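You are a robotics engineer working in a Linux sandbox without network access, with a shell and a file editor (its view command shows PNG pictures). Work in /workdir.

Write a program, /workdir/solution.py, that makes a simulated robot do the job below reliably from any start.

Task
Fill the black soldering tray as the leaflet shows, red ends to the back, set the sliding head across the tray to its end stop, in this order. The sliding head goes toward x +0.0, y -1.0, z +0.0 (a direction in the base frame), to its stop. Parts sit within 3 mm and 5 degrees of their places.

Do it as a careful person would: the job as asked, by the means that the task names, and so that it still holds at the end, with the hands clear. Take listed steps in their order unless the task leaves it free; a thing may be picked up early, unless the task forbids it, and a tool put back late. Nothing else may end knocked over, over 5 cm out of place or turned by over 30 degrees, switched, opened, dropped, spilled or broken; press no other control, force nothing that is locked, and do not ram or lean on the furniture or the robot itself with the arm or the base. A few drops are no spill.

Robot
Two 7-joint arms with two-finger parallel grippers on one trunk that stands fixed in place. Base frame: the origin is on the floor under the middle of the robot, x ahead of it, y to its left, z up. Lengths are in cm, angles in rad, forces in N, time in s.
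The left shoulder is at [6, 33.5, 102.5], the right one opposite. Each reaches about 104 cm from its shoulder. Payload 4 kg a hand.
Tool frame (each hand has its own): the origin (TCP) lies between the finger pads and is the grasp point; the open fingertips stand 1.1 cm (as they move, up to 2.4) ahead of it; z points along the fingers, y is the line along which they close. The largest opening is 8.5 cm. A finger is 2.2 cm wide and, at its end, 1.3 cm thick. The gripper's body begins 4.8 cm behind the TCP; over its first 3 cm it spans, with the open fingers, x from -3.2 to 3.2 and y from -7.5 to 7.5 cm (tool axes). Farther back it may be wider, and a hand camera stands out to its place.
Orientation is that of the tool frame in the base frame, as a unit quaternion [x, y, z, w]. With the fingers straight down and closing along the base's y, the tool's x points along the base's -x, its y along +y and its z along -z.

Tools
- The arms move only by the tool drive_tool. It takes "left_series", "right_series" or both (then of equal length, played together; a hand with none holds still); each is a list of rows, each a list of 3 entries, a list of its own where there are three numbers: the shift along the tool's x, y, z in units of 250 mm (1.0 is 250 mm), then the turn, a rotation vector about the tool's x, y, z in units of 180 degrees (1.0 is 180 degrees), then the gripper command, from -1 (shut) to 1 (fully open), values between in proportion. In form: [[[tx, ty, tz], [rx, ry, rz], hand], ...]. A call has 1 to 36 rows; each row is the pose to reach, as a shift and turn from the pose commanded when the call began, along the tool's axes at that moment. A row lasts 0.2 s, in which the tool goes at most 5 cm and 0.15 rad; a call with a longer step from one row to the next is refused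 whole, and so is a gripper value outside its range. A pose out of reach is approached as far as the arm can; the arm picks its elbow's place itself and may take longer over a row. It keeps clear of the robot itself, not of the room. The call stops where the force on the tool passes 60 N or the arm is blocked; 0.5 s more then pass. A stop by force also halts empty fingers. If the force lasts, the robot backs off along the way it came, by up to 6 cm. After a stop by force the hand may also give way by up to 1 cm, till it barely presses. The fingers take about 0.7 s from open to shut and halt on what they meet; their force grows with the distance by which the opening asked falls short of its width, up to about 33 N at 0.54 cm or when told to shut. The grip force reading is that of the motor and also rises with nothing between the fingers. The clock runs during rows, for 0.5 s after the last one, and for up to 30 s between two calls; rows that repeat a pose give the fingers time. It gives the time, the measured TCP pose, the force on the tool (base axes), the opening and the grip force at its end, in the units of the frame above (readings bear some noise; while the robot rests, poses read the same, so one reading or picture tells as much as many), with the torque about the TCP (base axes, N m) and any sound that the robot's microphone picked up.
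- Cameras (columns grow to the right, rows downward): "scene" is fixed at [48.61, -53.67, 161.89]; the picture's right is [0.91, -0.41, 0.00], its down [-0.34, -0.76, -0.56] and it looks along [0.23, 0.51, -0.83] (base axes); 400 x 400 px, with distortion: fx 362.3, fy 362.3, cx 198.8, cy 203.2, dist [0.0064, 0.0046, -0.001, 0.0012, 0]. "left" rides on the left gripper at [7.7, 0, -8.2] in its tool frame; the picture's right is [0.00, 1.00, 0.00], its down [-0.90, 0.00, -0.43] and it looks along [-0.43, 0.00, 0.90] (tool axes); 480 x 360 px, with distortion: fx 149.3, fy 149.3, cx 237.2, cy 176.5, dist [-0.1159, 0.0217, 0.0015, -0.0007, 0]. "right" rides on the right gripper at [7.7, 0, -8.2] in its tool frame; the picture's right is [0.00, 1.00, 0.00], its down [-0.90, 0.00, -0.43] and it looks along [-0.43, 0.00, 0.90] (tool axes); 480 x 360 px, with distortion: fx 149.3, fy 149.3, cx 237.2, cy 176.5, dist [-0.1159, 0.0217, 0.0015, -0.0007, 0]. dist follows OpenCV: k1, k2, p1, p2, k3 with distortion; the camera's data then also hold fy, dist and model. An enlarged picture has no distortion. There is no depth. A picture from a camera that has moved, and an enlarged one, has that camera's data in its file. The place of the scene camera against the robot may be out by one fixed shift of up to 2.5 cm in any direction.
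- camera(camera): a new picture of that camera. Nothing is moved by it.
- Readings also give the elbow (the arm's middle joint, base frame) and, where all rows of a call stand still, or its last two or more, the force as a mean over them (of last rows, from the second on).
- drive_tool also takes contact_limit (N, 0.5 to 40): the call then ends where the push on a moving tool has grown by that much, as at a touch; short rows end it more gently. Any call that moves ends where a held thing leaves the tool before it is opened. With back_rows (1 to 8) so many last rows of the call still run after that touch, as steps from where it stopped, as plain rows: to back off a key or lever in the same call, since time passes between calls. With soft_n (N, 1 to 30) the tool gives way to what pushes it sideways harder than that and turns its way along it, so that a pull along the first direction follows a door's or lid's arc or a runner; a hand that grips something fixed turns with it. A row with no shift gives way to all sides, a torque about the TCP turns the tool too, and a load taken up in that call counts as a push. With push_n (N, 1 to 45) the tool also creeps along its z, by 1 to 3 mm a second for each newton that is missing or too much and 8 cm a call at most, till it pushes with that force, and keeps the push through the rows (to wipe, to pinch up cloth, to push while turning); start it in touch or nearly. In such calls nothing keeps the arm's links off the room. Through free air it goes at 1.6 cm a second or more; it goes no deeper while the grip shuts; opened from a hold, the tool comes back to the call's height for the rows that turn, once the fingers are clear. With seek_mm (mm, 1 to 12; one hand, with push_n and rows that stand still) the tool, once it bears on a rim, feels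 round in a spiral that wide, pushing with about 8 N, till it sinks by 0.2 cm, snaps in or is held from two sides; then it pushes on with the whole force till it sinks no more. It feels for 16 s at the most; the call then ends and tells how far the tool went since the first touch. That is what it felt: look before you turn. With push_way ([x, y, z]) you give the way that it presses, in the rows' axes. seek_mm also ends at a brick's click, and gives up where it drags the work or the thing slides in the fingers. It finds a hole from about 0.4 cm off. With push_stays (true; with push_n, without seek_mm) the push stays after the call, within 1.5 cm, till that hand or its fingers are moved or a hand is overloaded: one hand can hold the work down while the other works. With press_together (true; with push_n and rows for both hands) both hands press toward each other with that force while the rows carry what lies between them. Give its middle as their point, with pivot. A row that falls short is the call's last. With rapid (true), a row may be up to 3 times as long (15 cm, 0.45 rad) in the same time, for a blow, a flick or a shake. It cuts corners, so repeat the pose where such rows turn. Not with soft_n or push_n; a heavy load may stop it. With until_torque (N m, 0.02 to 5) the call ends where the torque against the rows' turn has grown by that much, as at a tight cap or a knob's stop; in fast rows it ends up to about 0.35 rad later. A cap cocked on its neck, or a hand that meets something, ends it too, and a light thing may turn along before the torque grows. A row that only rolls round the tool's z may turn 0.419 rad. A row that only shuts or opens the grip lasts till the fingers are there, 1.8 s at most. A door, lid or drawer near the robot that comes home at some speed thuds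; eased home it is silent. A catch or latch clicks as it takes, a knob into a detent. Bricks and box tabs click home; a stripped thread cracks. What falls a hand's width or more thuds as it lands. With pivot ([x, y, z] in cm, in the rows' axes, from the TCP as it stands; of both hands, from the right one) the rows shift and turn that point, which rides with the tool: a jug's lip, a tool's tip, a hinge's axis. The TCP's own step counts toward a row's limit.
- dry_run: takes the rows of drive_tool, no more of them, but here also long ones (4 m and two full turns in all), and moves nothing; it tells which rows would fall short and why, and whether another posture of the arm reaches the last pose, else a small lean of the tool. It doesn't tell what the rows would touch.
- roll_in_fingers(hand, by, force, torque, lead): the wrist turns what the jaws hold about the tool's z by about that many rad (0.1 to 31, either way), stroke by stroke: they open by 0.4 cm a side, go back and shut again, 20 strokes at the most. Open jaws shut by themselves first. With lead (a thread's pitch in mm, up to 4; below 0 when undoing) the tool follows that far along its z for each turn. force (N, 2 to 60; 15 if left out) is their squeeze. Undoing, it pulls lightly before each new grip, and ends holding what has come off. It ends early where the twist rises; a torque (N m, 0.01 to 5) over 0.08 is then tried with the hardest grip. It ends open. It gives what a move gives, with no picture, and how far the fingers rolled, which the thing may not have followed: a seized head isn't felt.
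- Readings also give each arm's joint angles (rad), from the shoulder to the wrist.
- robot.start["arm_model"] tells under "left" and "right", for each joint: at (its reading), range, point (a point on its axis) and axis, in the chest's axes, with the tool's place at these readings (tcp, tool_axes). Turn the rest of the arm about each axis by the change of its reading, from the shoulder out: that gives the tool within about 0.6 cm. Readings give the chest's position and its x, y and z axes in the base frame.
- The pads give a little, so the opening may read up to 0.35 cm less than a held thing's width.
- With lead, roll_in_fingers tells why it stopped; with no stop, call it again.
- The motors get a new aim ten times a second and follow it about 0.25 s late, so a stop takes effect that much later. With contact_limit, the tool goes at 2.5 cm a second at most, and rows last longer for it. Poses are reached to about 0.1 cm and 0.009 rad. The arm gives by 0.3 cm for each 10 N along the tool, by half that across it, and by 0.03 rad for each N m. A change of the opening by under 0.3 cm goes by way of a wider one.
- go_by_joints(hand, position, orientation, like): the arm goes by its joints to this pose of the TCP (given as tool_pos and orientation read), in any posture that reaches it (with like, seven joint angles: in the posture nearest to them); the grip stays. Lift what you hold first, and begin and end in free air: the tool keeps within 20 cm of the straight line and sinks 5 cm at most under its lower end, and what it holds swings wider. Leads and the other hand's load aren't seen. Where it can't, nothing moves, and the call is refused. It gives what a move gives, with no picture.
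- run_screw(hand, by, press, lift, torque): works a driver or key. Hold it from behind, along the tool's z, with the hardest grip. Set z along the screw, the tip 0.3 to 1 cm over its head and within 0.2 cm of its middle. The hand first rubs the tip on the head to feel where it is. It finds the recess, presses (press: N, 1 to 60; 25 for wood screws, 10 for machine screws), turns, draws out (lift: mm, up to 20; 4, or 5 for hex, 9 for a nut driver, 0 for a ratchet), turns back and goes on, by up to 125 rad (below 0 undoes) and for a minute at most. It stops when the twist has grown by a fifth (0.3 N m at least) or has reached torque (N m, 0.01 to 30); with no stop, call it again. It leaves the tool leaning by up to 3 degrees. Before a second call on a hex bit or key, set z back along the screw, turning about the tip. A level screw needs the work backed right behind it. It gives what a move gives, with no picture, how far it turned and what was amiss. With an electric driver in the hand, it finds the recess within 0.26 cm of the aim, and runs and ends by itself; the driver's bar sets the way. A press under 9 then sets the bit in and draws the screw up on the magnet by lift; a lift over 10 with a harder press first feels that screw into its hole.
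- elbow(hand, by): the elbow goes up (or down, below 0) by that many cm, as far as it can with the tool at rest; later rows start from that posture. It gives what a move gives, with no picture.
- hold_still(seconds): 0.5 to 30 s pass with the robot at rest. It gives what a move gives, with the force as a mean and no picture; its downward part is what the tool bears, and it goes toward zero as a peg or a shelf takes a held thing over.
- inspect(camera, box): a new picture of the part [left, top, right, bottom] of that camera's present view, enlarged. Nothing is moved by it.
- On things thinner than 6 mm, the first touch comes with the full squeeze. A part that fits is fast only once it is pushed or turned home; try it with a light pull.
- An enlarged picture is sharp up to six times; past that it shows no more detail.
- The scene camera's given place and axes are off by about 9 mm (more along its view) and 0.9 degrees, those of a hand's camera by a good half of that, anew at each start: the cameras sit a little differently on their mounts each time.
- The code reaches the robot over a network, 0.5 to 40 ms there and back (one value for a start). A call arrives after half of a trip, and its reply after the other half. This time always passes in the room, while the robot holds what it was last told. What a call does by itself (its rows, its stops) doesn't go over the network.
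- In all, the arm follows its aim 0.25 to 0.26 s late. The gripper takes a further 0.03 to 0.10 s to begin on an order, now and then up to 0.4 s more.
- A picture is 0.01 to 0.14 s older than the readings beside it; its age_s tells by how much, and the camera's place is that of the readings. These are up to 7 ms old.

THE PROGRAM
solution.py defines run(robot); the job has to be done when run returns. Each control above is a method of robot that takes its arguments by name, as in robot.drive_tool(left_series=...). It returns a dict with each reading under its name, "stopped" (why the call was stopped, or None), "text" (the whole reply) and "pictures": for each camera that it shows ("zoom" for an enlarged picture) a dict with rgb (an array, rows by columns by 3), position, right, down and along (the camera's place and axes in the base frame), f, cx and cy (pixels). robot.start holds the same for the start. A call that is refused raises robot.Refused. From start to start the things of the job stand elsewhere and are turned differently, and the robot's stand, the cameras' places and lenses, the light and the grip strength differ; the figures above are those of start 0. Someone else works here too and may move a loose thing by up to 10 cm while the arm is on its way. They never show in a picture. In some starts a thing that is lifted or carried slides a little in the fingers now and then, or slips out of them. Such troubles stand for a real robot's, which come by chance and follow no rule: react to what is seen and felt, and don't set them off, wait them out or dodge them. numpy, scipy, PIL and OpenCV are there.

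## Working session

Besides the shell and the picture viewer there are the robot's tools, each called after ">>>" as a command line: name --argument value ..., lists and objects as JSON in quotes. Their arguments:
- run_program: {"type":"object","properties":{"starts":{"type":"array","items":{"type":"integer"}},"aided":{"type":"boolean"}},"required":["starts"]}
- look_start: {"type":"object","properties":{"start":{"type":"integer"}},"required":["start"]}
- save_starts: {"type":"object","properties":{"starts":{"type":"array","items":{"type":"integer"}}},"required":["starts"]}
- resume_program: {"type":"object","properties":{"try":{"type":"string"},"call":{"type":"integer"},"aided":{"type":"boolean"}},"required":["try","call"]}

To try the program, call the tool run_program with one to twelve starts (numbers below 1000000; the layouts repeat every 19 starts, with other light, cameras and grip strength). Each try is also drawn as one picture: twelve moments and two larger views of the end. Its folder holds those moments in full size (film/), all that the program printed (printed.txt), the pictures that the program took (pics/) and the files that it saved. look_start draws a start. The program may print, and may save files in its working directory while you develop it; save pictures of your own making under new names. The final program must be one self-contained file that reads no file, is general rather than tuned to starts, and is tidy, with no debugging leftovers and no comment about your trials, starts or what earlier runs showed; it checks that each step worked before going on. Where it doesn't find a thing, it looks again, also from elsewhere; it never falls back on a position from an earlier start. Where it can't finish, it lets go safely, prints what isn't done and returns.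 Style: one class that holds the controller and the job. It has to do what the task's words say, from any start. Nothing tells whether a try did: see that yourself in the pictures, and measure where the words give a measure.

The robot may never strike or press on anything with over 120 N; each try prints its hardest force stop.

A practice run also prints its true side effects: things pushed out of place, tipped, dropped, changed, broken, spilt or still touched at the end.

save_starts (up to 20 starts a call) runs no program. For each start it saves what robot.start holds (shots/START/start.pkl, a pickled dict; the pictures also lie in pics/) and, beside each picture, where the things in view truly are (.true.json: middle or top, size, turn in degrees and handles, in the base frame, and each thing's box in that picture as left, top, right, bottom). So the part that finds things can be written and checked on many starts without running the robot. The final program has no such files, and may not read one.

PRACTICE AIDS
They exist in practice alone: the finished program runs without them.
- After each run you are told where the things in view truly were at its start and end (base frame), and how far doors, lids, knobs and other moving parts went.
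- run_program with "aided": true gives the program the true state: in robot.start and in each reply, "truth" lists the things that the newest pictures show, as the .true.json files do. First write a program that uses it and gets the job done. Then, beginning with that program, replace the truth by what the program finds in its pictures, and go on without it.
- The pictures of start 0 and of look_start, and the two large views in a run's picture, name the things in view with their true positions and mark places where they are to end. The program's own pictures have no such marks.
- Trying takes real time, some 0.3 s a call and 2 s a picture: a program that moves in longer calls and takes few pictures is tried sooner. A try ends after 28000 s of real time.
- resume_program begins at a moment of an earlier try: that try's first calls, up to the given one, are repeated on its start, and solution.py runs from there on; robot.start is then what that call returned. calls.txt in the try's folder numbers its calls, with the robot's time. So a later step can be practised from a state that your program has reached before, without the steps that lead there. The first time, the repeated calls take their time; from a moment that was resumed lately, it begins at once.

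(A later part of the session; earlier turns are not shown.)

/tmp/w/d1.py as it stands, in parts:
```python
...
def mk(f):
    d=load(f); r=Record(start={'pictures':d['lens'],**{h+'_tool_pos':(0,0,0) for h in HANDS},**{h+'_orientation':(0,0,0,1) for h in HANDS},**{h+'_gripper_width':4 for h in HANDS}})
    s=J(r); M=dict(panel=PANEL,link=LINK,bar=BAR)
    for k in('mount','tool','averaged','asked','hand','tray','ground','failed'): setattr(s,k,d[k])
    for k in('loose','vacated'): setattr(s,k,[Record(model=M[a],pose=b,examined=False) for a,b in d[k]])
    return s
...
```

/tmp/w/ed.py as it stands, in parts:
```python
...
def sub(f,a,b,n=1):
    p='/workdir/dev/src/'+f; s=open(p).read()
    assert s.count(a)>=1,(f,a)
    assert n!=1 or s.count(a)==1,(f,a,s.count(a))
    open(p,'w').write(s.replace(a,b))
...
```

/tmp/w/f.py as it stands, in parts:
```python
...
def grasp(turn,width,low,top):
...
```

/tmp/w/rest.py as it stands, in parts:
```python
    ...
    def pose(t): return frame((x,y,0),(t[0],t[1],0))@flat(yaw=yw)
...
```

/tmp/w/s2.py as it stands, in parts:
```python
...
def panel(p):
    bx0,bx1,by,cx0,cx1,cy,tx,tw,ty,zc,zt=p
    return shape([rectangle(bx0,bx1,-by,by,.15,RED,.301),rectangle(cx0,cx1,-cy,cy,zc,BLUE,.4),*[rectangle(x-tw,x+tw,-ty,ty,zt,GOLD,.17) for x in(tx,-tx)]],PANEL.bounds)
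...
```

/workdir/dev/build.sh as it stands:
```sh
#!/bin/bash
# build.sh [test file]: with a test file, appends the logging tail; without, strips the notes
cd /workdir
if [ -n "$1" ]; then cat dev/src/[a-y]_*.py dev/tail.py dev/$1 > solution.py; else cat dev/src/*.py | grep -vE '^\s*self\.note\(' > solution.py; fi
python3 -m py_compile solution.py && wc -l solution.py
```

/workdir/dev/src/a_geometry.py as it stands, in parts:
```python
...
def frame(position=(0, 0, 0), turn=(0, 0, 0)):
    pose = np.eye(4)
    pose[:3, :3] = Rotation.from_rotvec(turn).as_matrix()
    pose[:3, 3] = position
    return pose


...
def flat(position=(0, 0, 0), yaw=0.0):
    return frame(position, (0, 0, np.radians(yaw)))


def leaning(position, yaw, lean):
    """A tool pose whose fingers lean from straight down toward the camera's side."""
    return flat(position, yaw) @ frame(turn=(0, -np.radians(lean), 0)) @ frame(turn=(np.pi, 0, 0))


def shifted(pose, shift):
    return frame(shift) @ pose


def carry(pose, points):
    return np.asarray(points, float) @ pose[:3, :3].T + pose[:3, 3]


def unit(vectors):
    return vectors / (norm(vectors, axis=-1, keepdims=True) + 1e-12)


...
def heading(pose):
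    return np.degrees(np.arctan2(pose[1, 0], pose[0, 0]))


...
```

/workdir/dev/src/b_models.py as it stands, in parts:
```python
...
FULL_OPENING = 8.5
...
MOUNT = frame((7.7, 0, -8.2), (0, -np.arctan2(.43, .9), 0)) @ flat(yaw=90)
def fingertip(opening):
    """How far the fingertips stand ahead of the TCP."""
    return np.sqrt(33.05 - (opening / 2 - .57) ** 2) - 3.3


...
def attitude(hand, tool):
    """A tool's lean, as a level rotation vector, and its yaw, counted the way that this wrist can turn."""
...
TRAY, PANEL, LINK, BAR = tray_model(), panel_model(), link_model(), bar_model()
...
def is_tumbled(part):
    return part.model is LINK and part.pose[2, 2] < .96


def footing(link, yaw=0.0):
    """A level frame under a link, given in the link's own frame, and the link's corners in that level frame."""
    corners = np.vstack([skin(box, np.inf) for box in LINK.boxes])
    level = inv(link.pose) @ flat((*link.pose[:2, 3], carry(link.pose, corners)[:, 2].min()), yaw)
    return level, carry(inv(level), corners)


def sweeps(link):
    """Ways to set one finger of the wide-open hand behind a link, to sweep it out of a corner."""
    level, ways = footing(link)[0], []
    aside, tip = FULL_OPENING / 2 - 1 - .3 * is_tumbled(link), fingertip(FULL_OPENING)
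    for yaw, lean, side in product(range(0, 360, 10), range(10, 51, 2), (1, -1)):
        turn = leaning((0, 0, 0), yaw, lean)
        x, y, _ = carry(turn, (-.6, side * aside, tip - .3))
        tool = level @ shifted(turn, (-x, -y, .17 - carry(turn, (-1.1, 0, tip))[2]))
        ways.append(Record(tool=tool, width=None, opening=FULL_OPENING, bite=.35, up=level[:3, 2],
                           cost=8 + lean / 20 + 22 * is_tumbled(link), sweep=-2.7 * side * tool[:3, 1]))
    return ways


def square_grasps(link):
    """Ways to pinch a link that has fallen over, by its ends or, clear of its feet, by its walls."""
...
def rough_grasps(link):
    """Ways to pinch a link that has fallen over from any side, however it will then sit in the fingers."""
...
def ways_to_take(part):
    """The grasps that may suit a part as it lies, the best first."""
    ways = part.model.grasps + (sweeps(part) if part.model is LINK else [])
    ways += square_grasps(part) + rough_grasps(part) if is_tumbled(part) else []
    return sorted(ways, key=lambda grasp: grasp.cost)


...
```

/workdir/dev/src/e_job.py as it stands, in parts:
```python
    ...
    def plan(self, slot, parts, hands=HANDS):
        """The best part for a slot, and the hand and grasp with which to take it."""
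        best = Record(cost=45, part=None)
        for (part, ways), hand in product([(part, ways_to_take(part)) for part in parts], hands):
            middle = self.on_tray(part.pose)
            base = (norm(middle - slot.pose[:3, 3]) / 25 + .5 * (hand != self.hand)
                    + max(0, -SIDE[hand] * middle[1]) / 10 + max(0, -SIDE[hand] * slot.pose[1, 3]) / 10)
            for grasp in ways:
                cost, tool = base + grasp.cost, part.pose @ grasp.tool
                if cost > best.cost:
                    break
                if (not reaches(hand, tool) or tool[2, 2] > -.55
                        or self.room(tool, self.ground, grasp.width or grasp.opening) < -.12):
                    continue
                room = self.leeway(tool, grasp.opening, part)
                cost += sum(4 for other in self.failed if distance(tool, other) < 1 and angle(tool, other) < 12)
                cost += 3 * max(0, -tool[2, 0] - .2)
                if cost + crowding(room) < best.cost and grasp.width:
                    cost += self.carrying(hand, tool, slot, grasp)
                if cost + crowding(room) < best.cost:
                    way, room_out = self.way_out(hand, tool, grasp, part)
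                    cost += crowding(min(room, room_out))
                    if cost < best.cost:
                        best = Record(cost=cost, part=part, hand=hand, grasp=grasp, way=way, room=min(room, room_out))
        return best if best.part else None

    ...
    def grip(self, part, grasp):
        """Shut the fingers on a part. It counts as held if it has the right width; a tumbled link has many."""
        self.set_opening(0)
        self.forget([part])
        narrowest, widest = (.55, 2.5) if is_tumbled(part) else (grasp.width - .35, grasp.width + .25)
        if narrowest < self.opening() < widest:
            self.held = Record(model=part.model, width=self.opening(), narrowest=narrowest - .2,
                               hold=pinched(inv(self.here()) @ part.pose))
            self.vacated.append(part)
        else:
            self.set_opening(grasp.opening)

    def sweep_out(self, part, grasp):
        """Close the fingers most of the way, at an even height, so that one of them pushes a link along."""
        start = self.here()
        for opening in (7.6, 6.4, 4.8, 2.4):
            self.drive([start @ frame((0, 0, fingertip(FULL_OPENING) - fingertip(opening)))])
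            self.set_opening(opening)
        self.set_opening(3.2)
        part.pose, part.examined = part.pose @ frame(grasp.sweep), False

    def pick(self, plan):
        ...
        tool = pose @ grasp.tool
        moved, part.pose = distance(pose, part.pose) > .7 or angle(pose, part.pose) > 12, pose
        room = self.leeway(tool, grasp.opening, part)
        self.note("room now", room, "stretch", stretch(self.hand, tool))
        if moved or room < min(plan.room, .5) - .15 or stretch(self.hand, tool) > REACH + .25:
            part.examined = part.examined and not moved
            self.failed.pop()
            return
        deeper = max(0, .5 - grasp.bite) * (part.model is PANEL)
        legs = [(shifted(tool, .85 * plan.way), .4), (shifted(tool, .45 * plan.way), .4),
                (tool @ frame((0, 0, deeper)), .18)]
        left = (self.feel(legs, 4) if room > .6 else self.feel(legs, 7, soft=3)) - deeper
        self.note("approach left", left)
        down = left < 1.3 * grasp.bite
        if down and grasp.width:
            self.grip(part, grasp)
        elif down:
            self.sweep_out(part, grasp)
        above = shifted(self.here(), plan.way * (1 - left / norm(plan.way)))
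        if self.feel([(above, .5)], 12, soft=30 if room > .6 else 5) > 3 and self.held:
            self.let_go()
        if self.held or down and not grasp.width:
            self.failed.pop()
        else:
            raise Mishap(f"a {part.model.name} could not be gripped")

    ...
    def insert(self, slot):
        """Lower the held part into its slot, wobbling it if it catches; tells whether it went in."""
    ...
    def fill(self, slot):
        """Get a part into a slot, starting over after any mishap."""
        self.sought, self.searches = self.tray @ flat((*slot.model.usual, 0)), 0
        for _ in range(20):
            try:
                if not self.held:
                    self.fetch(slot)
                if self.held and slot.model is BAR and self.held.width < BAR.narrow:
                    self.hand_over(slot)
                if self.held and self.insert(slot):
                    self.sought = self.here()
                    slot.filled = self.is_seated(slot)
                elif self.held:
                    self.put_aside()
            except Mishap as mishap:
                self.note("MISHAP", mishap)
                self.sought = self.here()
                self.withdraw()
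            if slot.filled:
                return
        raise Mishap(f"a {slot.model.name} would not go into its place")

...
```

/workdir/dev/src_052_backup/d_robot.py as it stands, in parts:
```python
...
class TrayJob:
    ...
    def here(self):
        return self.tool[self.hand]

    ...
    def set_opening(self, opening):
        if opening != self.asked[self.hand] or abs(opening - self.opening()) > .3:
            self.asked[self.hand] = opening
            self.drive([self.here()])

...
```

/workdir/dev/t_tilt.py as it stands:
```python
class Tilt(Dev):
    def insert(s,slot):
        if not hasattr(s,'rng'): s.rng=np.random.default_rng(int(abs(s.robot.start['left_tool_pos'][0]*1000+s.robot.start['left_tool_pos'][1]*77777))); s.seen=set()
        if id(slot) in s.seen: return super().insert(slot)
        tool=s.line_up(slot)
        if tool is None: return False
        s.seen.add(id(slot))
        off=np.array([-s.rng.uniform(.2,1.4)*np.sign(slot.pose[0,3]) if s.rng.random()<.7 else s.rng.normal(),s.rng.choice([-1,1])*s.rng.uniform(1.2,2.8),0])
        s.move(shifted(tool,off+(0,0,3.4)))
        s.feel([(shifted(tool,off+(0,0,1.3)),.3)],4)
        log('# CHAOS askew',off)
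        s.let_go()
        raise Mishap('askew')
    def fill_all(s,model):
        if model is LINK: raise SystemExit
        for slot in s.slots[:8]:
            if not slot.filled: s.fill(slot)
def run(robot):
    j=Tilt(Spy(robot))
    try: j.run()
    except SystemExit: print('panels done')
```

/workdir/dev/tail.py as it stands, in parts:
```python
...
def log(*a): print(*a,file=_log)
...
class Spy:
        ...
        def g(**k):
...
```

```bash
cd /workdir; cat > /tmp/w/sumt.py <<'EOF'
import sys,re
for run in sys.argv[1:]:
    print('==',run); line=''; tr=''
    for l in open(f'/workdir/runs/{run}/log.txt'):
        l=re.sub(r'(\d\.\d\d)\d+',r'\1',l.rstrip()); l=re.sub(r' +',' ',l)
        if l.startswith('# FILL'): print(line); line=''; print(l[2:22])
        elif l.startswith('# PLAN'):
            if line: print(line)
            m=re.match(r'# PLAN (\w)\w+ \w+ \[.*?\] cost (\S+) room (\S+) att (\[.*?\]) (\S+) (\S+)',l); line=f'   {m[1]} c{float(m[2]):.0f} r{m[3]} {m[4].replace(".","")} w{m[5]} o{m[6]}'; tr=1
        elif 'truth' in l and tr: line+=' T'+l.split('panel')[-1]; tr=0
        elif l.startswith('# approach left'): line+=' L'+l.split()[-1]
        elif l.startswith('# MISHAP'): line+=' !'+l[9:].replace('a panel ','').replace('could not be gripped','nogrip')
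        elif l.startswith('# INSERT'): line+=' I'+l.split()[-1]
        elif l.startswith('# ASIDE'): line+=' ASIDE'
        elif l.startswith('# SEATED'): line+=' S'+l.split()[4]
    print(line)
EOF
python3 /tmp/w/sumt.py 056_start33 056_start34 056_start35 | grep -v "^$" | grep -v "r0.9 .*askew" | cut -c1-130
```

```text
== 056_start33
FILL 0 panel call 58
   l c10 r0.57 [ 7 -2 81] w5.8 o7.0 T [73.0, 9.1, 77.0] 171.0 18 L-0.17 ASIDE
   l c2 r0.9 [ 0 -10 2] w3.6 o4.8 T [56.4, 0.0, 75.5] -178.0 0 L0.00 I0.00 S0.03
FILL 1 panel call 11
   l c14 r0.35 [-16 2 91] w5.8 o7.0 !there is no clear way for the hand
   l c15 r0.39 [-21 2 -89] w5.8 o7.0 T [72.6, 3.6, 76.4] -180.0 41 L-0.16 ASIDE
   l c2 r0.9 [ 1 -15 3] w3.6 o4.8 T [56.3, 0.1, 75.5] -177.0 0 L-0.01 I0.00 S0.09
FILL 2 panel call 17
   r c14 r0.61 [ 6 1 -90] w5.8 o7.0 T [72.6, -2.6, 76.4] -180.0 44 !is not where it was
   l c15 r0.45 [-24 0 90] w5.8 o7.0 T [72.6, -2.6, 76.4] -180.0 44 L-0.16 ASIDE
   r c3 r0.9 [ 1 -10 3] w3.6 o4.8 T [56.2, 0.2, 75.5] -177.0 0 L0.01 I0.02 S0.04
FILL 3 panel call 24
   r c14 r0.65 [ 1 1 -90] w5.8 o7.0 T [72.5, -8.8, 76.4] 180.0 44 !is not where it was
   r c15 r0.83 [ 1 1 90] w5.8 o7.0 T [72.5, -8.8, 76.4] 180.0 44 L-0.00 ASIDE
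   r c2 r0.9 [ -0 -10 2] w3.6 o4.8 T [57.0, -13.5, 75.5] -178.0 0 L-0.00 I-0.00 S0.07
FILL 4 panel call 31
   r c5 r0.64 [ -1 -21 -0] w3.6 o4.8 T [66.6, -10.0, 76.8] 180.0 0 L-0.16 I0.01 S0.09
FILL 5 panel call 35
   r c12 r0.9 [-5 -0 90] w5.8 o7.0 T [68.8, -7.7, 76.4] -180.0 45 !is not where it was
   r c13 r0.51 [ 25 -0 -90] w5.8 o7.0 T [68.8, -7.7, 76.4] -180.0 45 L-0.16 ASIDE
   r c2 r0.9 [ 0 -10 3] w3.6 o4.8 T [57.0, -13.4, 75.5] -177.0 0 L-0.00 I0.00 S0.05
FILL 6 panel call 42
   l c23 r-0.08 [-29 -12 -94] w5.8 o7.0 T [68.3, -1.1, 76.4] 180.0 25 L0.87 !nogrip
   l c23 r-0.03 [ 2 -13 -90] w5.8 o7.0 T [68.3, -1.1, 76.4] 180.0 25 L0.64 !nogrip
   l c23 r0.03 [ 3 -48 -1] w3.6 o4.2 T [68.3, -1.1, 76.4] 180.0 25 L0.62 !nogrip
   l c24 r-0.11 [ 22 -13 92] w5.8 o7.0 T [68.3, -1.1, 76.4] 180.0 25 L0.66 !nogrip
   r c23 r-0.08 [ 42 -11 95] w5.8 o7.0 T [68.3, -1.1, 76.4] 180.0 25 L0.62 !nogrip
   r c23 r-0.13 [ 17 -49 -4] w3.6 o4.3 T [68.3, -1.1, 76.4] 180.0 25 L1.09 !nogrip
   r c25 r-0.01 [-14 -13 -92] w5.8 o7.0 T [68.3, -1.1, 76.4] 180.0 25 L0.61 !nogrip
   r c25 r-0.13 [ 10 -34 -1] w3.6 o4.3 T [68.3, -1.1, 76.4] 180.0 25 L0.81 !nogrip
   r c25 r-0.05 [ 32 -13 -87] w5.8 o7.0 T [68.3, -1.1, 76.4] 180.0 25 L0.54 !nogrip
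   r c24 r-0.08 [ 6 -13 -90] w5.8 o7.0 T [68.3, -1.1, 76.4] 180.0 25 L1.01 !nogrip
   r c25 r-0.11 [ 2 -13 89] w5.8 o7.0 T [68.3, -1.1, 76.4] 180.0 25 L0.95 !nogrip
   r c25 r-0.13 [ 19 -33 -2] w3.6 o4.3 T [68.3, -1.1, 76.4] 180.0 25 L0.98 !nogrip
   r c26 r-0.12 [-13 -13 88] w5.8 o7.0 T [68.3, -1.1, 76.4] 180.0 25 L0.92 !nogrip
   l c24 r-0.11 [ 12 -18 0] w3.6 o4.3 T [68.3, -1.1, 76.4] 180.0 25 L0.93 !nogrip
   l c26 r-0.12 [ 18 -33 -181] w3.6 o4.3 T [68.3, -1.1, 76.4] -180.0 25 L0.78 !nogrip
   l c25 r-0.12 [ 4 -13 -179] w3.6 o4.2 T [68.3, -1.1, 76.4] -180.0 25 L0.03 !nogrip
   l c4 r0.9 [ -1 10 -176] w3.6 o4.8 T [55.6, 20.1, 75.5] 3.0 0 L0.00 I0.12 S0.06
FILL 7 panel call 60
   r c27 r0.47 [ 4 -1 -86] w5.8 o7.0 T [68.5, -2.7, 76.4] -177.0 133
   r c24 r0.84 [ 3 0 -86] w5.8 o7.0 T [68.5, -2.7, 76.4] -177.0 133 !is not where it was
   r c25 r0.50 [ 17 1 -86] w5.8 o7.0 T [68.5, -2.7, 76.4] -177.0 133 !is not where it was
   r c34 r-0.04 [28 2 93] w5.8 o7.0 T [68.5, -2.7, 76.4] -177.0 133
   r c24 r0.11 [ 52 3 -87] w5.8 o7.0 T [68.5, -2.7, 76.4] -177.0 133 !is not where it was
   r c36 r-0.27 [43 3 93] w5.8 o7.0 T [68.5, -2.7, 76.4] -177.0 133 L0.66 ASIDE
   r c8 r0.9 [ 1 -15 5] w3.6 o4.8 T [69.4, -34.9, 74.1] -175.0 0 L-0.23 !a part slipped out of the fingers
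   l c27 r0.02 [-56 0 -91] w5.8 o7.0 T [66.6, -13.6, 76.7] -180.0 115 L-0.04 ASIDE
   l c18 r0.26 [-35 3 -75] w5.8 o7.0 T [66.2, -8.9, 76.5] 11.0 27 L-0.30 !nogrip
   l c20 r0.14 [-40 6 100] w5.8 o7.0 T [66.2, -9.0, 76.5] 6.0 28 L-0.27 !nogrip
   r c12 r0.59 [ -0 -9 180] w3.6 o4.8 T [62.6, -9.6, 75.9] 0.0 39 L-0.31 ASIDE
   l c22 r-0.03 [ 31 -11 96] w5.8 o7.0 T [68.4, 5.1, 76.5] -178.0 25 L0.66 !nogrip
   r c22 r0.02 [46 -9 99] w5.8 o7.0 T [68.4, 5.1, 76.5] -178.0 25 L0.41 !nogrip
== 056_start34
FILL 0 panel call 68
   l c12 r0.24 [ -4 3 -117] w5.8 o7.0 T [72.5, 9.3, 76.8] 153.0 0 L-0.02 ASIDE
   l c2 r0.9 [-0 -9 -0] w3.6 o4.8 T [53.8, 8.1, 75.5] 180.0 0 L-0.00 I0.01 S0.06
FILL 1 panel call 12
   l c22 r-0.07 [ 11 -18 -4] w3.6 o4.3 T [72.7, -1.1, 76.4] 180.0 25 L-0.07 !nogrip
   l c14 r0.75 [-10 -0 90] w5.8 o7.0 T [72.8, -1.5, 76.4] -180.0 45 !is not where it was
   l c15 r0.73 [ -9 -0 -90] w5.8 o7.0 T [72.8, -1.5, 76.4] -180.0 45 L-0.01 ASIDE
   l c3 r0.9 [ 1 -15 1] w3.6 o4.8 T [53.9, -5.2, 75.5] -179.0 0 L0.00 I0.02 S0.06
FILL 2 panel call 21
   r c11 r0.24 [ 5 -9 -1] w3.6 o4.8 T [72.7, -2.4, 76.7] -180.0 9 L-0.32 ASIDE
   r c4 r0.9 [ -0 -25 1] w3.6 o4.8 T [54.1, -5.4, 75.5] -179.0 0 L-0.00 I0.01 S0.11
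FILL 3 panel call 27
   r c25 r-0.15 [ -8 -36 6] w3.6 o4.3 T [72.3, -9.1, 76.5] 180.0 26 L0.85 !nogrip
   r c22 r-0.12 [-15 -26 9] w3.6 o4.3 T [72.3, -9.1, 76.5] 180.0 26 L0.69 !nogrip
   r c22 r-0.12 [-17 -12 6] w3.6 o4.3 T [72.3, -9.1, 76.5] 180.0 26 L0.30 !nogrip
   r c23 r-0.05 [-4 -1 2] w3.6 o4.2 T [72.3, -9.1, 76.5] 180.0 26 L-0.07 !nogrip
   r c4 r0.9 [ -0 10 180] w3.6 o4.8 T [53.8, 1.4, 75.5] 0.0 0 L-0.00 I0.01 S0.09
FILL 4 panel call 37
   r c6 r0.49 [ -2 -11 -9] w3.6 o4.8 T [67.3, -10.4, 76.8] 171.0 0 L-0.12 I0.00 S0.10
FILL 5 panel call 47
   r c9 r0.29 [-7 -7 1] w3.6 o4.3 T [68.4, -7.7, 76.8] -178.0 13 L-0.20 I0.01 S0.07
FILL 6 panel call 54
   r c10 r0.85 [ 6 2 93] w5.8 o7.0 T [72.7, -8.8, 76.4] -177.0 41
   l c16 r0.37 [-27 1 94] w5.8 o7.0 T [72.7, -8.8, 76.4] -177.0 41
   r c15 r0.31 [ 9 3 93] w5.8 o7.0 T [72.7, -8.8, 76.4] -177.0 41
   l c17 r0.23 [-31 1 94] w5.8 o7.0 T [72.7, -8.8, 76.4] -177.0 41 L-0.13 ASIDE
   l c9 r0.36 [0 2 0] w3.6 o4.8 T [66.3, 4.2, 76.3] -180.0 23 L-0.16 I-0.00 S0.05
FILL 7 panel call 60
   l c12 r0.47 [ -1 -0 -65] w5.8 o7.0 T [68.0, 9.0, 76.7] -156.0 0 L-0.30 ASIDE
   l c2 r0.9 [-0 -9 0] w3.6 o4.8 T [53.8, 8.2, 75.5] 180.0 0 L-0.01 I0.01 S0.07
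== 056_start35
FILL 0 panel call 54
   l c5 r0.88 [ 0 -6 3] w3.6 o4.8 T [72.4, 4.6, 76.6] -177.0 9 L-0.32 ASIDE
   l c3 r0.9 [ 1 -10 2] w3.6 o4.8 T [53.7, 17.2, 75.5] -178.0 0 L-0.00 I0.00 S0.09
FILL 1 panel call 11
   l c8 r0.52 [ 8 -15 18] w3.6 o4.8 T [72.7, -1.5, 76.6] -161.0 9 L-0.34 I0.02 S0.09
FILL 2 panel call 14
   r c22 r-0.06 [ 7 -36 -8] w3.6 o4.3 T [72.2, -7.3, 76.5] 179.0 26 L0.43 !nogrip
   r c22 r0.05 [ 4 -15 -3] w3.6 o4.2 T [72.2, -7.3, 76.5] 179.0 26 L-0.16 !nogrip
   r c3 r0.9 [ 0 -9 -2] w3.6 o4.8 T [53.8, -16.3, 75.5] 178.0 0 L0.00 I3.39 I3.35 I3.37 I3.37 ASIDE
   r c30 r0.14 [ 6 1 -90] w5.8 o7.0 T [71.0, -8.7, 76.4] -180.0 135
   r c18 r0.33 [45 0 90] w5.8 o7.0 T [71.0, -8.7, 76.4] -180.0 135
   r c20 r0.22 [ 54 0 -90] w5.8 o7.0 T [71.0, -8.7, 76.4] -180.0 135 L-0.00 ASIDE
   r c3 r0.9 [ 3 -11 -0] w3.6 o4.8 T [53.8, -9.7, 75.5] -180.0 0
   r c3 r0.9 [ -0 10 179] w3.6 o4.8 T [53.7, -2.9, 75.5] -1.0 0 L0.00 I-0.00 S0.06
FILL 3 panel call 33
   r c3 r0.9 [-1 -4 -1] w3.6 o4.8 T [53.8, 3.9, 75.5] 179.0 0 L-0.02 I1.37 I1.59 I1.63 I1.64 ASIDE
   r c17 r0.28 [-30 -7 -65] w5.8 o7.0 T [72.3, -13.1, 76.6] -157.0 20 L-0.25 ASIDE
   r c3 r0.9 [ 0 -9 1] w3.6 o4.8 T [54.0, -23.2, 75.5] -179.0 0 L0.00 I0.02 S0.06
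FILL 4 panel call 45
   r c17 r0.21 [ 47 -26 60] w5.8 o7.0 T [69.1, -13.8, 76.4] 150.0 44 L-0.27 !nogrip
   r c17 r0.28 [-5 3 61] w5.8 o7.0 T [69.3, -13.9, 76.4] 152.0 44 !is not where it was
   r c21 r0.06 [17 -9 61] w5.8 o7.0 T [69.3, -13.9, 76.4] 152.0 44 L0.24 ASIDE
   r c3 r0.78 [-0 -9 0] w3.6 o4.8 T [53.9, -22.8, 75.5] -180.0 0 L0.00 I0.0 S0.05
FILL 5 panel call 53
   r c15 r0.44 [11 -6 85] w5.8 o7.0 T [68.1, -2.6, 76.5] 175.0 38 L-0.26 ASIDE
   r c2 r0.9 [ -1 -10 -0] w3.6 o4.8 T [53.8, -2.8, 75.5] 179.0 0 L0.00 I0.01 S0.09
FILL 6 panel call 59
   l c23 r-0.1 [ 11 -43 -1] w3.6 o4.3 T [68.3, -1.1, 76.4] -180.0 25 L-0.22 !nogrip
   r c27 r0.43 [ 4 -1 -91] w5.8 o7.0 T [68.3, -2.5, 76.4] 179.0 135 L-0.0 ASIDE
   r c7 r0.9 [ 1 -10 0] w3.6 o4.8 T [75.7, -46.7, 74.1] -180.0 0 L-0.29 I0.02 S0.07
FILL 7 panel call 66
   r c12 r0.9 [-16 1 -91] w5.8 o7.0 T [69.7, -34.3, 74.1] 179.0 0 L-0.32 ASIDE
   r c39 r-0.48 [ 0 -49 0] w3.6 o4.8 T [57.8, -43.2, 74.1] -180.0 0 L-0.25 !askew
   l c21 r-0.03 [ -6 -12 -90] w5.8 o7.0 T [68.6, 5.0, 76.5] -180.0 28 L0.98 !nogrip
   l c21 r-0.04 [ 14 -13 -88] w5.8 o7.0 T [68.6, 5.0, 76.5] -180.0 28 L0.84 !nogrip
   l c23 r-0.07 [ -1 -13 90] w5.8 o7.0 T [68.6, 5.0, 76.5] -180.0 28 L0.98 !nogrip
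   l c24 r-0.07 [ 31 -11 94] w5.8 o7.0 T [68.6, 5.0, 76.5] -180.0 28 L0.50 !nogrip
   l c24 r-0.03 [ 31 -11 -86] w5.8 o7.0 T [68.6, 5.0, 76.5] -180.0 28 L0.29 !nogrip
   r c22 r0.01 [53 -9 96] w5.8 o7.0 T [68.6, 5.0, 76.5] -180.0 28 L0.54 !nogrip
   l c26 r-0.15 [-19 -12 -92] w5.8 o7.0 T [68.6, 5.0, 76.5] -180.0 28 L1.04 !nogrip
   l c25 r-0.11 [ 7 -52 -2] w3.6 o4.2 T [68.6, 5.0, 76.5] -180.0 28 L0.88 !nogrip
   l c24 r-0.06 [ 15 -12 92] w5.8 o7.0 T [68.6, 5.0, 76.5] -180.0 28 L0.85 !nogrip
   l c26 r-0.13 [ 9 -37 -1] w3.6 o4.2 T [68.6, 5.0, 76.5] -180.0 28 L0.86 !nogrip
   l c25 r-0.17 [ 9 -13 1] w3.6 o4.2 T [68.6, 5.0, 76.5] -180.0 28 L1.08 !nogrip
   l c26 r-0.06 [ 0 -13 -90] w5.8 o7.0 T [68.6, 5.0, 76.5] -180.0 28 L0.95 !nogrip
   l c26 r-0.14 [ 15 -3 -177] w3.6 o4.3 T [68.6, 5.0, 76.5] -180.0 28 L0.38 !nogrip
   l c26 r-0.12 [15 -1 3] w3.6 o4.3 T [68.6, 5.0, 76.5] -180.0 30
   r c25 r-0.02 [ 44 -9 -86] w5.8 o7.0 T [68.6, 5.0, 76.5] -180.0 30 L1.64 !nogrip
   r c24 r0.09 [38 -9 94] w5.8 o7.0 T [68.6, 5.0, 76.5] -180.0 30 L0.19 !nogrip
   l c17 r0.41 [-2 -6 86] w5.8 o7.0 T [68.5, 5.1, 76.5] 176.0 39 !is not where it was
   l c17 r0.26 [13 -7 87] w5.8 o7.0 T [68.5, 5.1, 76.5] 176.0 39 L-0.29 !nogrip
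```

```bash
cd /workdir; python3 - <<'EOF'
import sys; sys.path.insert(0,'/tmp/w')
from ed import *
sub('b_models.py','''def footing(link, yaw=0.0):''','''def is_perched(part):
    return part.model is PANEL and part.pose[2, 2] > .83 and abs(part.pose[2, 1]) > .2


def footing(link, yaw=0.0):''')
sub('b_models.py','''                           cost=8 + lean / 20 + 22 * is_tumbled(link), sweep=-2.7 * side * tool[:3, 1]))
    return ways
''','''                           cost=8 + lean / 20 + 22 * is_tumbled(link), sweep=-2.7 * side * tool[:3, 1],
                           stages=(7.6, 6.4, 4.8, 2.4)))
    return ways


def nudges(panel):
    """Ways to set one finger of the wide-open hand beside a panel's raised edge, to push it off its perch."""
    side, ways = np.sign(panel.pose[2, 1]), []
    level = inv(panel.pose) @ flat(panel.pose[:3, 3], heading(panel.pose))
    for yaw, lean, slide in product((0, 180), range(0, 41, 10), (0, .8, -.8)):
        turn = leaning((0, 0, 0), yaw, lean)
        edge = carry(inv(level), (slide, side * PANEL.bounds[3], 0))
        tip = edge + (0, side * (.45 - FULL_OPENING / 2), -.55)
        tool = level @ shifted(turn, tip - carry(turn, (-lean / 40, 0, fingertip(FULL_OPENING))))
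        ways.append(Record(tool=tool, width=None, opening=FULL_OPENING, bite=.25, up=level[:3, 2],
                           cost=11 + lean / 20 + abs(slide), sweep=(0, -.5 * side, 0), stages=(7.6, 6.4, 5.2)))
    return ways
''')
sub('b_models.py','''    ways += square_grasps(part) + rough_grasps(part) if is_tumbled(part) else []
''','''    ways += square_grasps(part) + rough_grasps(part) if is_tumbled(part) else []
    ways += nudges(part) if is_perched(part) else []
''')
sub('e_job.py','''        """Close the fingers most of the way, at an even height, so that one of them pushes a link along."""
        start = self.here()
        for opening in (7.6, 6.4, 4.8, 2.4):
''','''        """Close the fingers part of the way, at an even height, so that one of them pushes a part along."""
        start = self.here()
        for opening in grasp.stages:
''')
sub('e_job.py','''        self.set_opening(3.2)
        part.pose, part.examined''','''        self.set_opening(grasp.stages[-1] + .8)
        part.pose, part.examined''')
sub('e_job.py','''        """Shut the fingers on a part. It counts as held if it has the right width; a tumbled link has many."""
        self.set_opening(0)
''','''        """Close the fingers on a part. It counts as held if it has the right width; a tumbled link has many.

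        They stop short of shutting on a panel, which they would turn over if they missed an edge.
        """
        self.set_opening(max(0, grasp.width - 2) * (part.model is PANEL))
''')
sub('e_job.py','''        deeper = max(0, .5 - grasp.bite) * (part.model is PANEL)
''','''        deeper = max(0, .5 - grasp.bite) if part.model is PANEL and grasp.width else 0
''')
sub('e_job.py','''        if self.held or down and not grasp.width:
            self.failed.pop()
        else:
''','''        if self.held:
            self.failed.pop()
        elif grasp.width or not down:
''')
sub('e_job.py','''                cost += 3 * max(0, -tool[2, 0] - .2)
''','''                cost += 3 * max(0, -tool[2, 0] - .2) + 5 * is_seen_edge_on(part, tool)
''')
sub('b_models.py','''def footing(link, yaw=0.0):''','''def is_seen_edge_on(part, tool):
    return part.model is PANEL and abs(part.pose[:3, 2] @ unit((tool @ MOUNT - part.pose)[:3, 3])) < .3


def footing(link, yaw=0.0):''')
sub('e_job.py','for _ in range(20):','for _ in range(30):')
EOF
cat > /tmp/w/r3.py <<'EOF'
import sys; __name__='m'
exec(open('/tmp/w/r2.py').read().split('def one')[0])
RS=[RS[0],RS[1],(6,inv(T)@frame((68.3,-1.1,76.42),(.36,-.21,0))),(3,inv(T)@frame((72.3,-9.1,76.48),(-.38,.21,0))),(7,inv(T)@frame((68.6,5.0,76.5),(.42,-.22,0))),(1,inv(T)@frame((72.6,3.6,76.4),(-.76,0,0))),(2,inv(T)@frame((72.6,-2.6,76.4),(-.76,0,0)))]
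def one(k):
    n,p=RS[k]; s=mk(F)
    for i in range(n): s.slots[i].filled=True
    part=Record(model=PANEL,pose=s.tray@p,examined=False); s.loose.append(part)
    t0=time.time(); plan=s.plan(s.slots[n],[part]); g=plan.grasp; tool=part.pose@g.tool
    tips=carry(inv(s.tray)@tool,[(0,y*g.opening/2,fingertip(g.opening)) for y in (1,-1)])
    edges=carry(p,[(0,1.8,0),(0,-1.8,0)])
    return f'{k} {p[:3,3].round(1)} {plan.hand} c{plan.cost:.1f} room {plan.room:.2f} w{g.width} att {np.degrees(attitude(plan.hand,tool)).round()} tips {tips.round(2).tolist()} edges {edges.round(2).tolist()} {time.time()-t0:.0f}s'
for k in range(len(RS)): print(one(k))
EOF
python3 /tmp/w/r3.py; grep -B12 -A3 "slipped" runs/056_start33/log.txt | sed -E "s/ q=\[[^]]*\]//; s/([0-9]\.[0-9][0-9])[0-9]+/\1/g" | cut -c1-170
```

```text
0 [2.3 7.3 0.1] left c15.4 room 0.49 wNone att [  0. -10.   2.] tips [[2.84, 0.9, 0.21], [2.57, 9.4, 0.21]] edges [[2.34, 8.94, 0.72], [2.17, 5.6, -0.6]] 10s
1 [-2.2 -5.2  0. ] right c17.3 room 0.24 wNone att [-0. -0. -1.] tips [[-1.69, -11.58, 0.27], [-1.54, -3.09, 0.27]] edges [[-2.33, -3.52, 0.65], [-2.12, -6.89, -0.6]] 13s
2 [-2.2  1.   0. ] right c16.0 room 0.43 wNone att [-0. -0. -2.] tips [[-3.33, -5.36, -0.04], [-3.02, 3.14, -0.04]] edges [[-2.26, 2.66, 0.68], [-2.12, -0.71, -0.58]] 21s
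3 [ 1.8 -7.   0.1] right c14.9 room 0.53 wNone att [-0. -0. -2.] tips [[2.66, -9.17, 0.06], [2.99, -0.68, 0.06]] edges [[1.75, -5.35, -0.56], [1.9, -8.69, 0.77]] 14s
4 [-1.9  7.1  0.1] left c14.8 room 0.61 wNone att [-0. -0. -3.] tips [[-3.12, 0.71, 0.14], [-2.74, 9.2, 0.14]] edges [[-1.98, 8.72, 0.85], [-1.81, 5.43, -0.6]] 20s
5 [2.1 5.7 0. ] left c14.5 room 0.47 w5.8 att [-29.   0. -90.] tips [[-1.39, 5.36, 0.51], [5.61, 5.37, 0.51]] edges [[2.11, 6.98, -1.21], [2.11, 4.37, 1.27]] 5s
6 [ 2.1 -0.5  0. ] right c14.1 room 0.31 w5.8 att [ 6. -0. 90.] tips [[5.61, 0.49, 0.33], [-1.39, 0.48, 0.33]] edges [[2.11, 0.78, -1.21], [2.12, -1.83, 1.27]] 8s
  [669] t=1804.5 drive r n=6 p=[69.45, -34.89, 80.73] F=[0.3, -0.7, 0.5] w=4.82 g=0.2  
  [670] look 219 sight right [ 69.4 -34.9  74.1] r=5.8
   truth panel [69.4, -34.9, 74.1] -175.0 0
# sight 1.0 [ 0.01  -0.00  0.01 -0.00 -0.00 -0.   ]
# room now 1.44 stretch 55.64
  [671] t=1809.3 drive r n=20 p=[69.51, -34.82, 76.34] F=[-1.5, 0.0, 1.2] w=4.82 g=0.4 {'contact_limit': 4, 'soft_n': 30} stopped in row 20 (right hand): the force on the
  [672] t=1810.0 drive r n=1 p=[69.51, -34.83, 76.34] F=[-1.6, 0.4, 3.8] w=4.82 g=1.1 {'contact_limit': 4, 'soft_n': 30} 
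# approach left -0.23
  [673] t=1811.1 drive r n=1 p=[69.65, -34.85, 76.61] F=[0.2, 0.0, 5.4] w=3.6 g=38.6  
  [674] t=1813.5 drive r n=9 p=[69.57, -34.95, 80.58] F=[0.0, -0.3, 0.2] w=3.6 g=39.2 {'contact_limit': 12, 'soft_n': 30} 
  [675] t=1816.0 drive r n=17 p=[66.78, -10.59, 82.33] F=[-1.3, 3.0, 0.2] w=0.01 g=28.6  stopped in row 10 (right hand): the held thing left the tool; the commanded pose 
     TEXT stopped in row 10 (right hand): the held thing left the tool; the commanded pose is now the measured one
# MISHAP a part slipped out of the fingers
  [676] t=1817.5 drive r n=5 p=[65.58, -10.45, 92.84] F=[-0.4, 0.2, 0.1] w=8.47 g=0.1  
  [677] look 220 survey right [70.4 -9.9 74. ] r=16.7
  [678] look 221 notice right [67.9 -4.4 75.3] r=5.9
```

```bash
cd /workdir; python3 - <<'EOF'
s=open('dev/t_tilt.py').read()
import re
i=s.index('        off=np.array'); j=s.index('\n',i)
s=s[:i]+"        off=np.array([-s.rng.uniform(.95,1.3)*np.sign(slot.pose[0,3]),s.rng.choice([-1,1])*s.rng.uniform(1.9,2.2),0])"+s[j:]
open('dev/t_tilt.py','w').write(s)
EOF
dev/build.sh t_tilt.py
```

```text
1685 solution.py
```

>>> run_program --starts '[36,37]' --aided true

```text
start 36: the program ran to its end; ended at 1441 s after 610 calls; force stops 0; side effects: none; picture: runs/057_start36/film.png
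truly, at the start (base frame, cm): red-ended solar panel middle [56.6, 25.3, 75.5], turned 180.0 degrees; red-ended solar panel middle [56.6, 18.6, 75.5], turned -178.0 degrees; red-ended solar panel middle [56.5, 11.9, 75.5], turned 1.0 degrees; red-ended solar panel middle [56.5, 5.2, 75.5], turned 179.0 degrees; red-ended solar panel middle [56.4, -1.5, 75.5], turned -1.0 degrees; red-ended solar panel middle [56.4, -8.2, 75.5], turned 180.0 degrees; red-ended solar panel middle [56.3, -14.9, 75.5], turned 178.0 degrees; red-ended solar panel middle [56.3, -21.6, 75.5], turned 0.0 degrees; copper link middle [73.4, 37.7, 74.7], turned -5.0 degrees; copper link middle [70.7, 32.8, 74.7], turned 20.0 degrees; copper link middle [67.3, 29.3, 74.7], turned 1.0 degrees; copper link middle [88.1, 25.1, 74.7], turned 2.0 degrees; hold-down bar middle [68.8, -28.8, 74.6], turned -3.0 degrees; hold-down bar middle [78.5, -39.4, 74.6], turned 20.0 degrees; sliding head middle [76.1, 21.0, 85.6], slid to 0.0 (shut 0.0, open 41.0); long panel board middle [56.4, 1.9, 74.7], turned -90.0 degrees
truly, at the end (base frame, cm): red-ended solar panel middle [67.4, 1.1, 76.1], turned -180.0 degrees; red-ended solar panel middle [73.7, 1.1, 76.1], turned 180.0 degrees; red-ended solar panel middle [67.4, 7.2, 76.1], turned 180.0 degrees; red-ended solar panel middle [73.7, 7.2, 76.1], turned 180.0 degrees; red-ended solar panel middle [67.4, -5.0, 76.1], turned -180.0 degrees; red-ended solar panel middle [73.6, -11.2, 76.1], turned -180.0 degrees; red-ended solar panel middle [73.6, -5.1, 76.1], turned 180.0 degrees; red-ended solar panel middle [67.4, -11.2, 76.1], turned 180.0 degrees; copper link middle [73.4, 37.7, 74.7], turned -5.0 degrees; copper link middle [70.7, 32.9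, 74.7], turned 18.0 degrees; copper link middle [67.3, 29.3, 74.7], turned 1.0 degrees; copper link middle [88.1, 25.1, 74.7], turned 2.0 degrees; hold-down bar middle [68.8, -28.8, 74.6], turned -3.0 degrees; hold-down bar middle [78.5, -39.4, 74.6], turned 20.0 degrees; sliding head middle [76.1, 21.0, 85.6], slid to 0.0 (shut 0.0, open 41.0); long panel board middle [56.4, 1.9, 74.7], turned -90.0 degrees
truly, parts that move: sliding head slides from 0 (shut) to 410 (open) mm: 0 at the start, 0 to 0 on the way, 0 at the end
panels done

start 37: the program ran to its end; ended at 1303 s after 631 calls; force stops 0; side effects: none; picture: runs/057_start37/film.png
truly, at the start (base frame, cm): red-ended solar panel middle [54.5, 32.7, 75.5], turned -179.0 degrees; red-ended solar panel middle [54.7, 26.0, 75.5], turned -177.0 degrees; red-ended solar panel middle [54.8, 19.3, 75.5], turned 2.0 degrees; red-ended solar panel middle [55.0, 12.6, 75.5], turned -180.0 degrees; red-ended solar panel middle [55.1, 5.9, 75.5], turned 0.0 degrees; red-ended solar panel middle [55.3, -0.8, 75.5], turned -179.0 degrees; red-ended solar panel middle [55.4, -7.5, 75.5], turned 179.0 degrees; red-ended solar panel middle [55.6, -14.2, 75.5], turned 1.0 degrees; copper link middle [61.4, 30.2, 74.7], turned 2.0 degrees; copper link middle [75.8, 35.7, 74.7], turned -23.0 degrees; copper link middle [66.4, 32.4, 74.7], turned 1.0 degrees; copper link middle [73.6, 30.4, 74.7], turned 9.0 degrees; hold-down bar middle [71.7, -27.6, 74.6], turned -3.0 degrees; hold-down bar middle [81.1, -35.6, 74.6], turned 3.0 degrees; sliding head middle [76.1, 21.0, 85.6], slid to 0.0 (shut 0.0, open 41.0); long panel board middle [55.0, 9.3, 74.7], turned -89.0 degrees
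truly, at the end (base frame, cm): red-ended solar panel middle [67.3, 1.1, 76.1], turned 180.0 degrees; red-ended solar panel middle [67.4, -5.1, 76.1], turned 180.0 degrees; red-ended solar panel middle [67.4, 7.3, 76.1], turned 180.0 degrees; red-ended solar panel middle [73.7, 7.2, 76.1], turned 180.0 degrees; red-ended solar panel middle [67.4, -11.3, 76.1], turned -180.0 degrees; red-ended solar panel middle [73.7, 1.1, 76.1], turned 180.0 degrees; red-ended solar panel middle [73.7, -5.1, 76.1], turned -180.0 degrees; red-ended solar panel middle [73.6, -11.2, 76.1], turned 180.0 degrees; copper link middle [61.4, 30.2, 74.7], turned 2.0 degrees; copper link middle [75.8, 35.7, 74.7], turned -23.0 degrees; copper link middle [66.4, 32.4, 74.7], turned 1.0 degrees; copper link middle [73.6, 30.4, 74.7], turned 9.0 degrees; hold-down bar middle [71.7, -27.6, 74.6], turned -3.0 degrees; hold-down bar middle [81.1, -35.6, 74.6], turned 3.0 degrees; sliding head middle [76.1, 21.0, 85.6], slid to -0.0 (shut 0.0, open 41.0); long panel board middle [55.0, 9.3, 74.7], turned -89.0 degrees
truly, parts that move: sliding head slides from 0 (shut) to 410 (open) mm: 0 at the start, 0 to 0 on the way, -0 at the end
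panels done
```

```bash
cd /workdir; python3 /tmp/w/sumt.py 057_start36 057_start37 | grep -v "^$" | grep -v "r0.9 .*askew" | cut -c1-130
```

```text
== 057_start36
FILL 0 panel call 55
   l c15 r0.79 [ 1 0 -89] w5.8 o7.0 T [72.5, 4.8, 76.4] -180.0 45 L0.00 ASIDE
   l c2 r0.9 [-0 -9 -2] w3.6 o4.8 T [56.4, 5.1, 75.5] 178.0 0 L0.02 I0.01 S0.06
FILL 1 panel call 11
   r c15 r0.26 [55 0 90] w5.8 o7.0 T [72.5, -1.5, 76.4] -180.0 45 L-0.32 !nogrip
   r c15 r0.37 [ 24 1 -91] w5.8 o7.0 T [72.4, -1.4, 76.4] 179.0 44 L-0.14 ASIDE
   l c3 r0.9 [ -1 -15 -1] w3.6 o4.8 T [56.5, 5.3, 75.5] 178.0 0 L-0.00 I0.00 S0.09
FILL 2 panel call 18
   r c14 r0.54 [ 5 -0 90] w5.8 o7.0 T [72.4, -2.5, 76.4] 180.0 45
   l c14 r0.54 [-30 1 90] w5.8 o7.0 T [72.4, -2.5, 76.4] 180.0 45 L-0.18 ASIDE
   r c2 r0.9 [ -0 -10 -3] w3.6 o4.8 T [56.3, -14.9, 75.5] 178.0 0 L0.00 I0.00 S0.04
FILL 3 panel call 24
   r c17 r0.24 [ 0 -10 1] wNone o8.5 T [72.7, -9.1, 76.4] -179.0 25 L0.01
   r c16 r0.25 [ 0 -0 180] wNone o8.5 T [72.7, -8.6, 76.4] -176.0 47
   r c15 r0.77 [-2 0 94] w5.8 o7.0 T [72.7, -8.6, 76.4] -176.0 47 L0.00 ASIDE
   r c2 r0.9 [ 1 -10 -1] w3.6 o4.8 T [56.5, -8.4, 75.5] 179.0 0 L0.00 I0.01 S0.08
FILL 4 panel call 31
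   r c15 r0.23 [ 9 -4 87] w5.8 o7.0 T [68.2, -8.8, 76.4] 177.0 41 L-0.25 !a part slipped out of the fingers
   r c15 r0.34 [-20 -0 90] w5.8 o7.0 T [68.3, -8.7, 76.4] -180.0 45 L0.02 ASIDE
   r c2 r0.9 [ -1 -10 -1] w3.6 o4.8 T [56.5, -8.2, 75.5] 179.0 0 L0.00 I0.01 S0.09
FILL 5 panel call 37
   r c20 r0.11 [ -1 -10 -4] wNone o8.5 T [68.2, -7.2, 76.5] 176.0 27
   r c23 r-0.05 [ -1 -13 -94] w5.8 o7.0 T [68.2, -7.2, 76.5] 176.0 27 L0.65 !nogrip
   r c21 r0.06 [-0 -0 -4] wNone o8.5 T [68.2, -7.2, 76.5] 176.0 27 L-0.01
   r c25 r-0.03 [ 0 0 176] wNone o8.5 T [68.3, -7.7, 76.4] -179.0 46
   r c14 r0.41 [ 25 1 -89] w5.8 o7.0 T [68.3, -7.7, 76.4] -179.0 46 L-0.17 ASIDE
   r c2 r0.9 [ 1 -10 -1] w3.6 o4.8 T [56.5, -8.3, 75.5] 179.0 0 L-0.01 I0.00 S0.09
FILL 6 panel call 46
   r c16 r0.19 [55 -3 95] w5.8 o7.0 T [68.5, -1.3, 76.5] -178.0 35 L-0.33 !a part slipped out of the fingers
   r c10 r0.41 [ 11 -54 13] w3.6 o4.8 T [68.5, -2.4, 76.7] -167.0 5
   l c11 r0.26 [ -1 0 -167] w3.6 o4.8 T [68.5, -2.4, 76.7] -167.0 5 L-0.04 I0.00 S0.06
FILL 7 panel call 50
   l c19 r0.20 [ 0 -40 0] wNone o8.5 T [68.4, 5.1, 76.5] 180.0 25 L0.00
   l c16 r0.23 [-0 -0 -0] wNone o8.5 T [68.6, 3.7, 76.4] 180.0 135
   l c32 r0.11 [ 6 -0 90] w5.8 o7.0 T [68.6, 3.7, 76.4] 180.0 135 L0.00 ASIDE
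   l c9 r0.9 [ 0 0 90] w5.8 o7.0 T [75.6, 29.8, 74.1] -180.0 0 L-0.29 ASIDE !a part slipped out of the fingers
   l c14 r0.85 [-38 -18 -65] w5.8 o7.0 T [71.1, 31.2, 75.0] -155.0 27 L-0.05 ASIDE
   l c10 r0.9 [-10 -6 -60] w5.8 o7.0 T [64.6, 36.1, 74.1] -150.0 0 L-0.32 ASIDE
   l c6 r0.9 [-2 0 30] w3.6 o4.8 T [64.6, 35.9, 74.1] -150.0 0 L-0.27 I0.00 S0.08
== 057_start37
FILL 0 panel call 57
   l c12 r0.35 [ -13 -1 -100] w5.8 o7.0 !there is no clear way for the hand
   l c13 r0.74 [ 6 -4 81] w5.8 o7.0 T [73.0, 9.0, 77.0] 171.0 23 L-0.31 ASIDE
   l c2 r0.9 [ -0 -10 1] w3.6 o4.8 T [55.0, 12.7, 75.5] -179.0 0 L-0.00 I-0.00 S0.07
FILL 1 panel call 11
   l c19 r0.14 [ 0 0 -181] wNone o8.5 T [72.7, 3.3, 76.4] 179.0 25 L-0.00
   l c22 r0.06 [-0 0 -1] wNone o8.5 T [72.5, 3.7, 76.4] 180.0 45
   l c15 r0.41 [-25 1 -90] w5.8 o7.0 T [72.5, 3.7, 76.4] 180.0 45 L-0.16 ASIDE
   l c2 r0.9 [ 0 -14 3] w3.6 o4.8 T [55.1, 12.6, 75.5] -177.0 0 L0.03 I0.01 S0.06
FILL 2 panel call 18
   r c17 r0.39 [ 1 -40 1] wNone o8.5 T [72.5, -2.8, 76.5] -179.0 29 L-0.00
   r c18 r0.20 [ 0 -20 1] wNone o8.5 T [72.5, -2.5, 76.4] 180.0 45
   l c15 r0.39 [-30 0 90] w5.8 o7.0 T [72.5, -2.5, 76.4] 180.0 45 L-0.18 ASIDE
   r c3 r0.9 [ 0 -10 1] w3.6 o4.8 T [55.5, -0.7, 75.5] -178.0 0 L0.00 I0.00 S0.06
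FILL 3 panel call 26
   l c17 r0.22 [-31 2 93] w5.8 o7.0 T [72.5, -8.8, 76.4] -178.0 41 L-0.13 ASIDE
   r c3 r0.9 [ 1 -10 2] w3.6 o4.8 T [55.5, -0.6, 75.5] -178.0 0 L0.01 I0.00 S0.07
FILL 4 panel call 33
   r c13 r0.74 [ -1 -10 -7] wNone o8.5 T [68.4, -8.9, 76.5] 174.0 33 L-0.01
   r c15 r0.37 [ 0 0 173] wNone o8.5 T [68.5, -8.8, 76.4] -180.0 44
   r c14 r0.28 [ 7 -1 90] w5.8 o7.0 T [68.5, -8.8, 76.4] -180.0 44 L-0.25 ASIDE
   r c2 r0.9 [ 0 -10 -2] w3.6 o4.8 T [55.4, -7.1, 75.5] 178.0 0 L-0.01 I0.00 S0.08
FILL 5 panel call 41
   r c14 r0.23 [50 -2 97] w5.8 o7.0 T [68.5, -7.5, 76.5] -176.0 35 L-0.31 ASIDE
   r c2 r0.9 [ -0 -10 -0] w3.6 o4.8 T [55.8, -14.3, 75.5] 180.0 0 L-0.01 I-0.00 S0.06
FILL 6 panel call 48
   l c14 r0.61 [ 4 0 92] w5.8 o7.0 T [68.5, 3.6, 76.4] -178.0 46 L-0.26 ASIDE
   l c2 r0.9 [ -1 -10 -2] w3.6 o4.8 T [55.2, 5.9, 75.5] 178.0 0 L0.05 I0.03 S0.05
FILL 7 panel call 53
   l c19 r0.18 [ -9 -4 -63] w5.8 o7.0 T [68.9, 9.7, 76.4] -153.0 45 L-0.26 !nogrip
   l c23 r0.24 [ 4 2 -63] w5.8 o7.0 T [69.5, 10.0, 76.4] -153.0 45 L-0.25 !a part slipped out of the fingers
   l c17 r0.30 [ -6 -3 -63] w5.8 o7.0 T [71.2, 10.7, 76.8] -152.0 77 L-0.00 ASIDE
   l c10 r0.9 [-0 1 59] w5.8 o7.0 T [69.1, 35.1, 74.1] 150.0 0 L-0.30 ASIDE
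   l c6 r0.9 [ 0 -4 -0] w3.6 o4.8 T [69.6, 39.1, 74.1] -180.0 0 L-0.31 !a part slipped out of the fingers
   l c6 r0.9 [ -0 0 -171] w3.6 o4.8 T [69.7, 37.7, 74.1] -171.0 0 L-0.25 I0.00 S0.06
```

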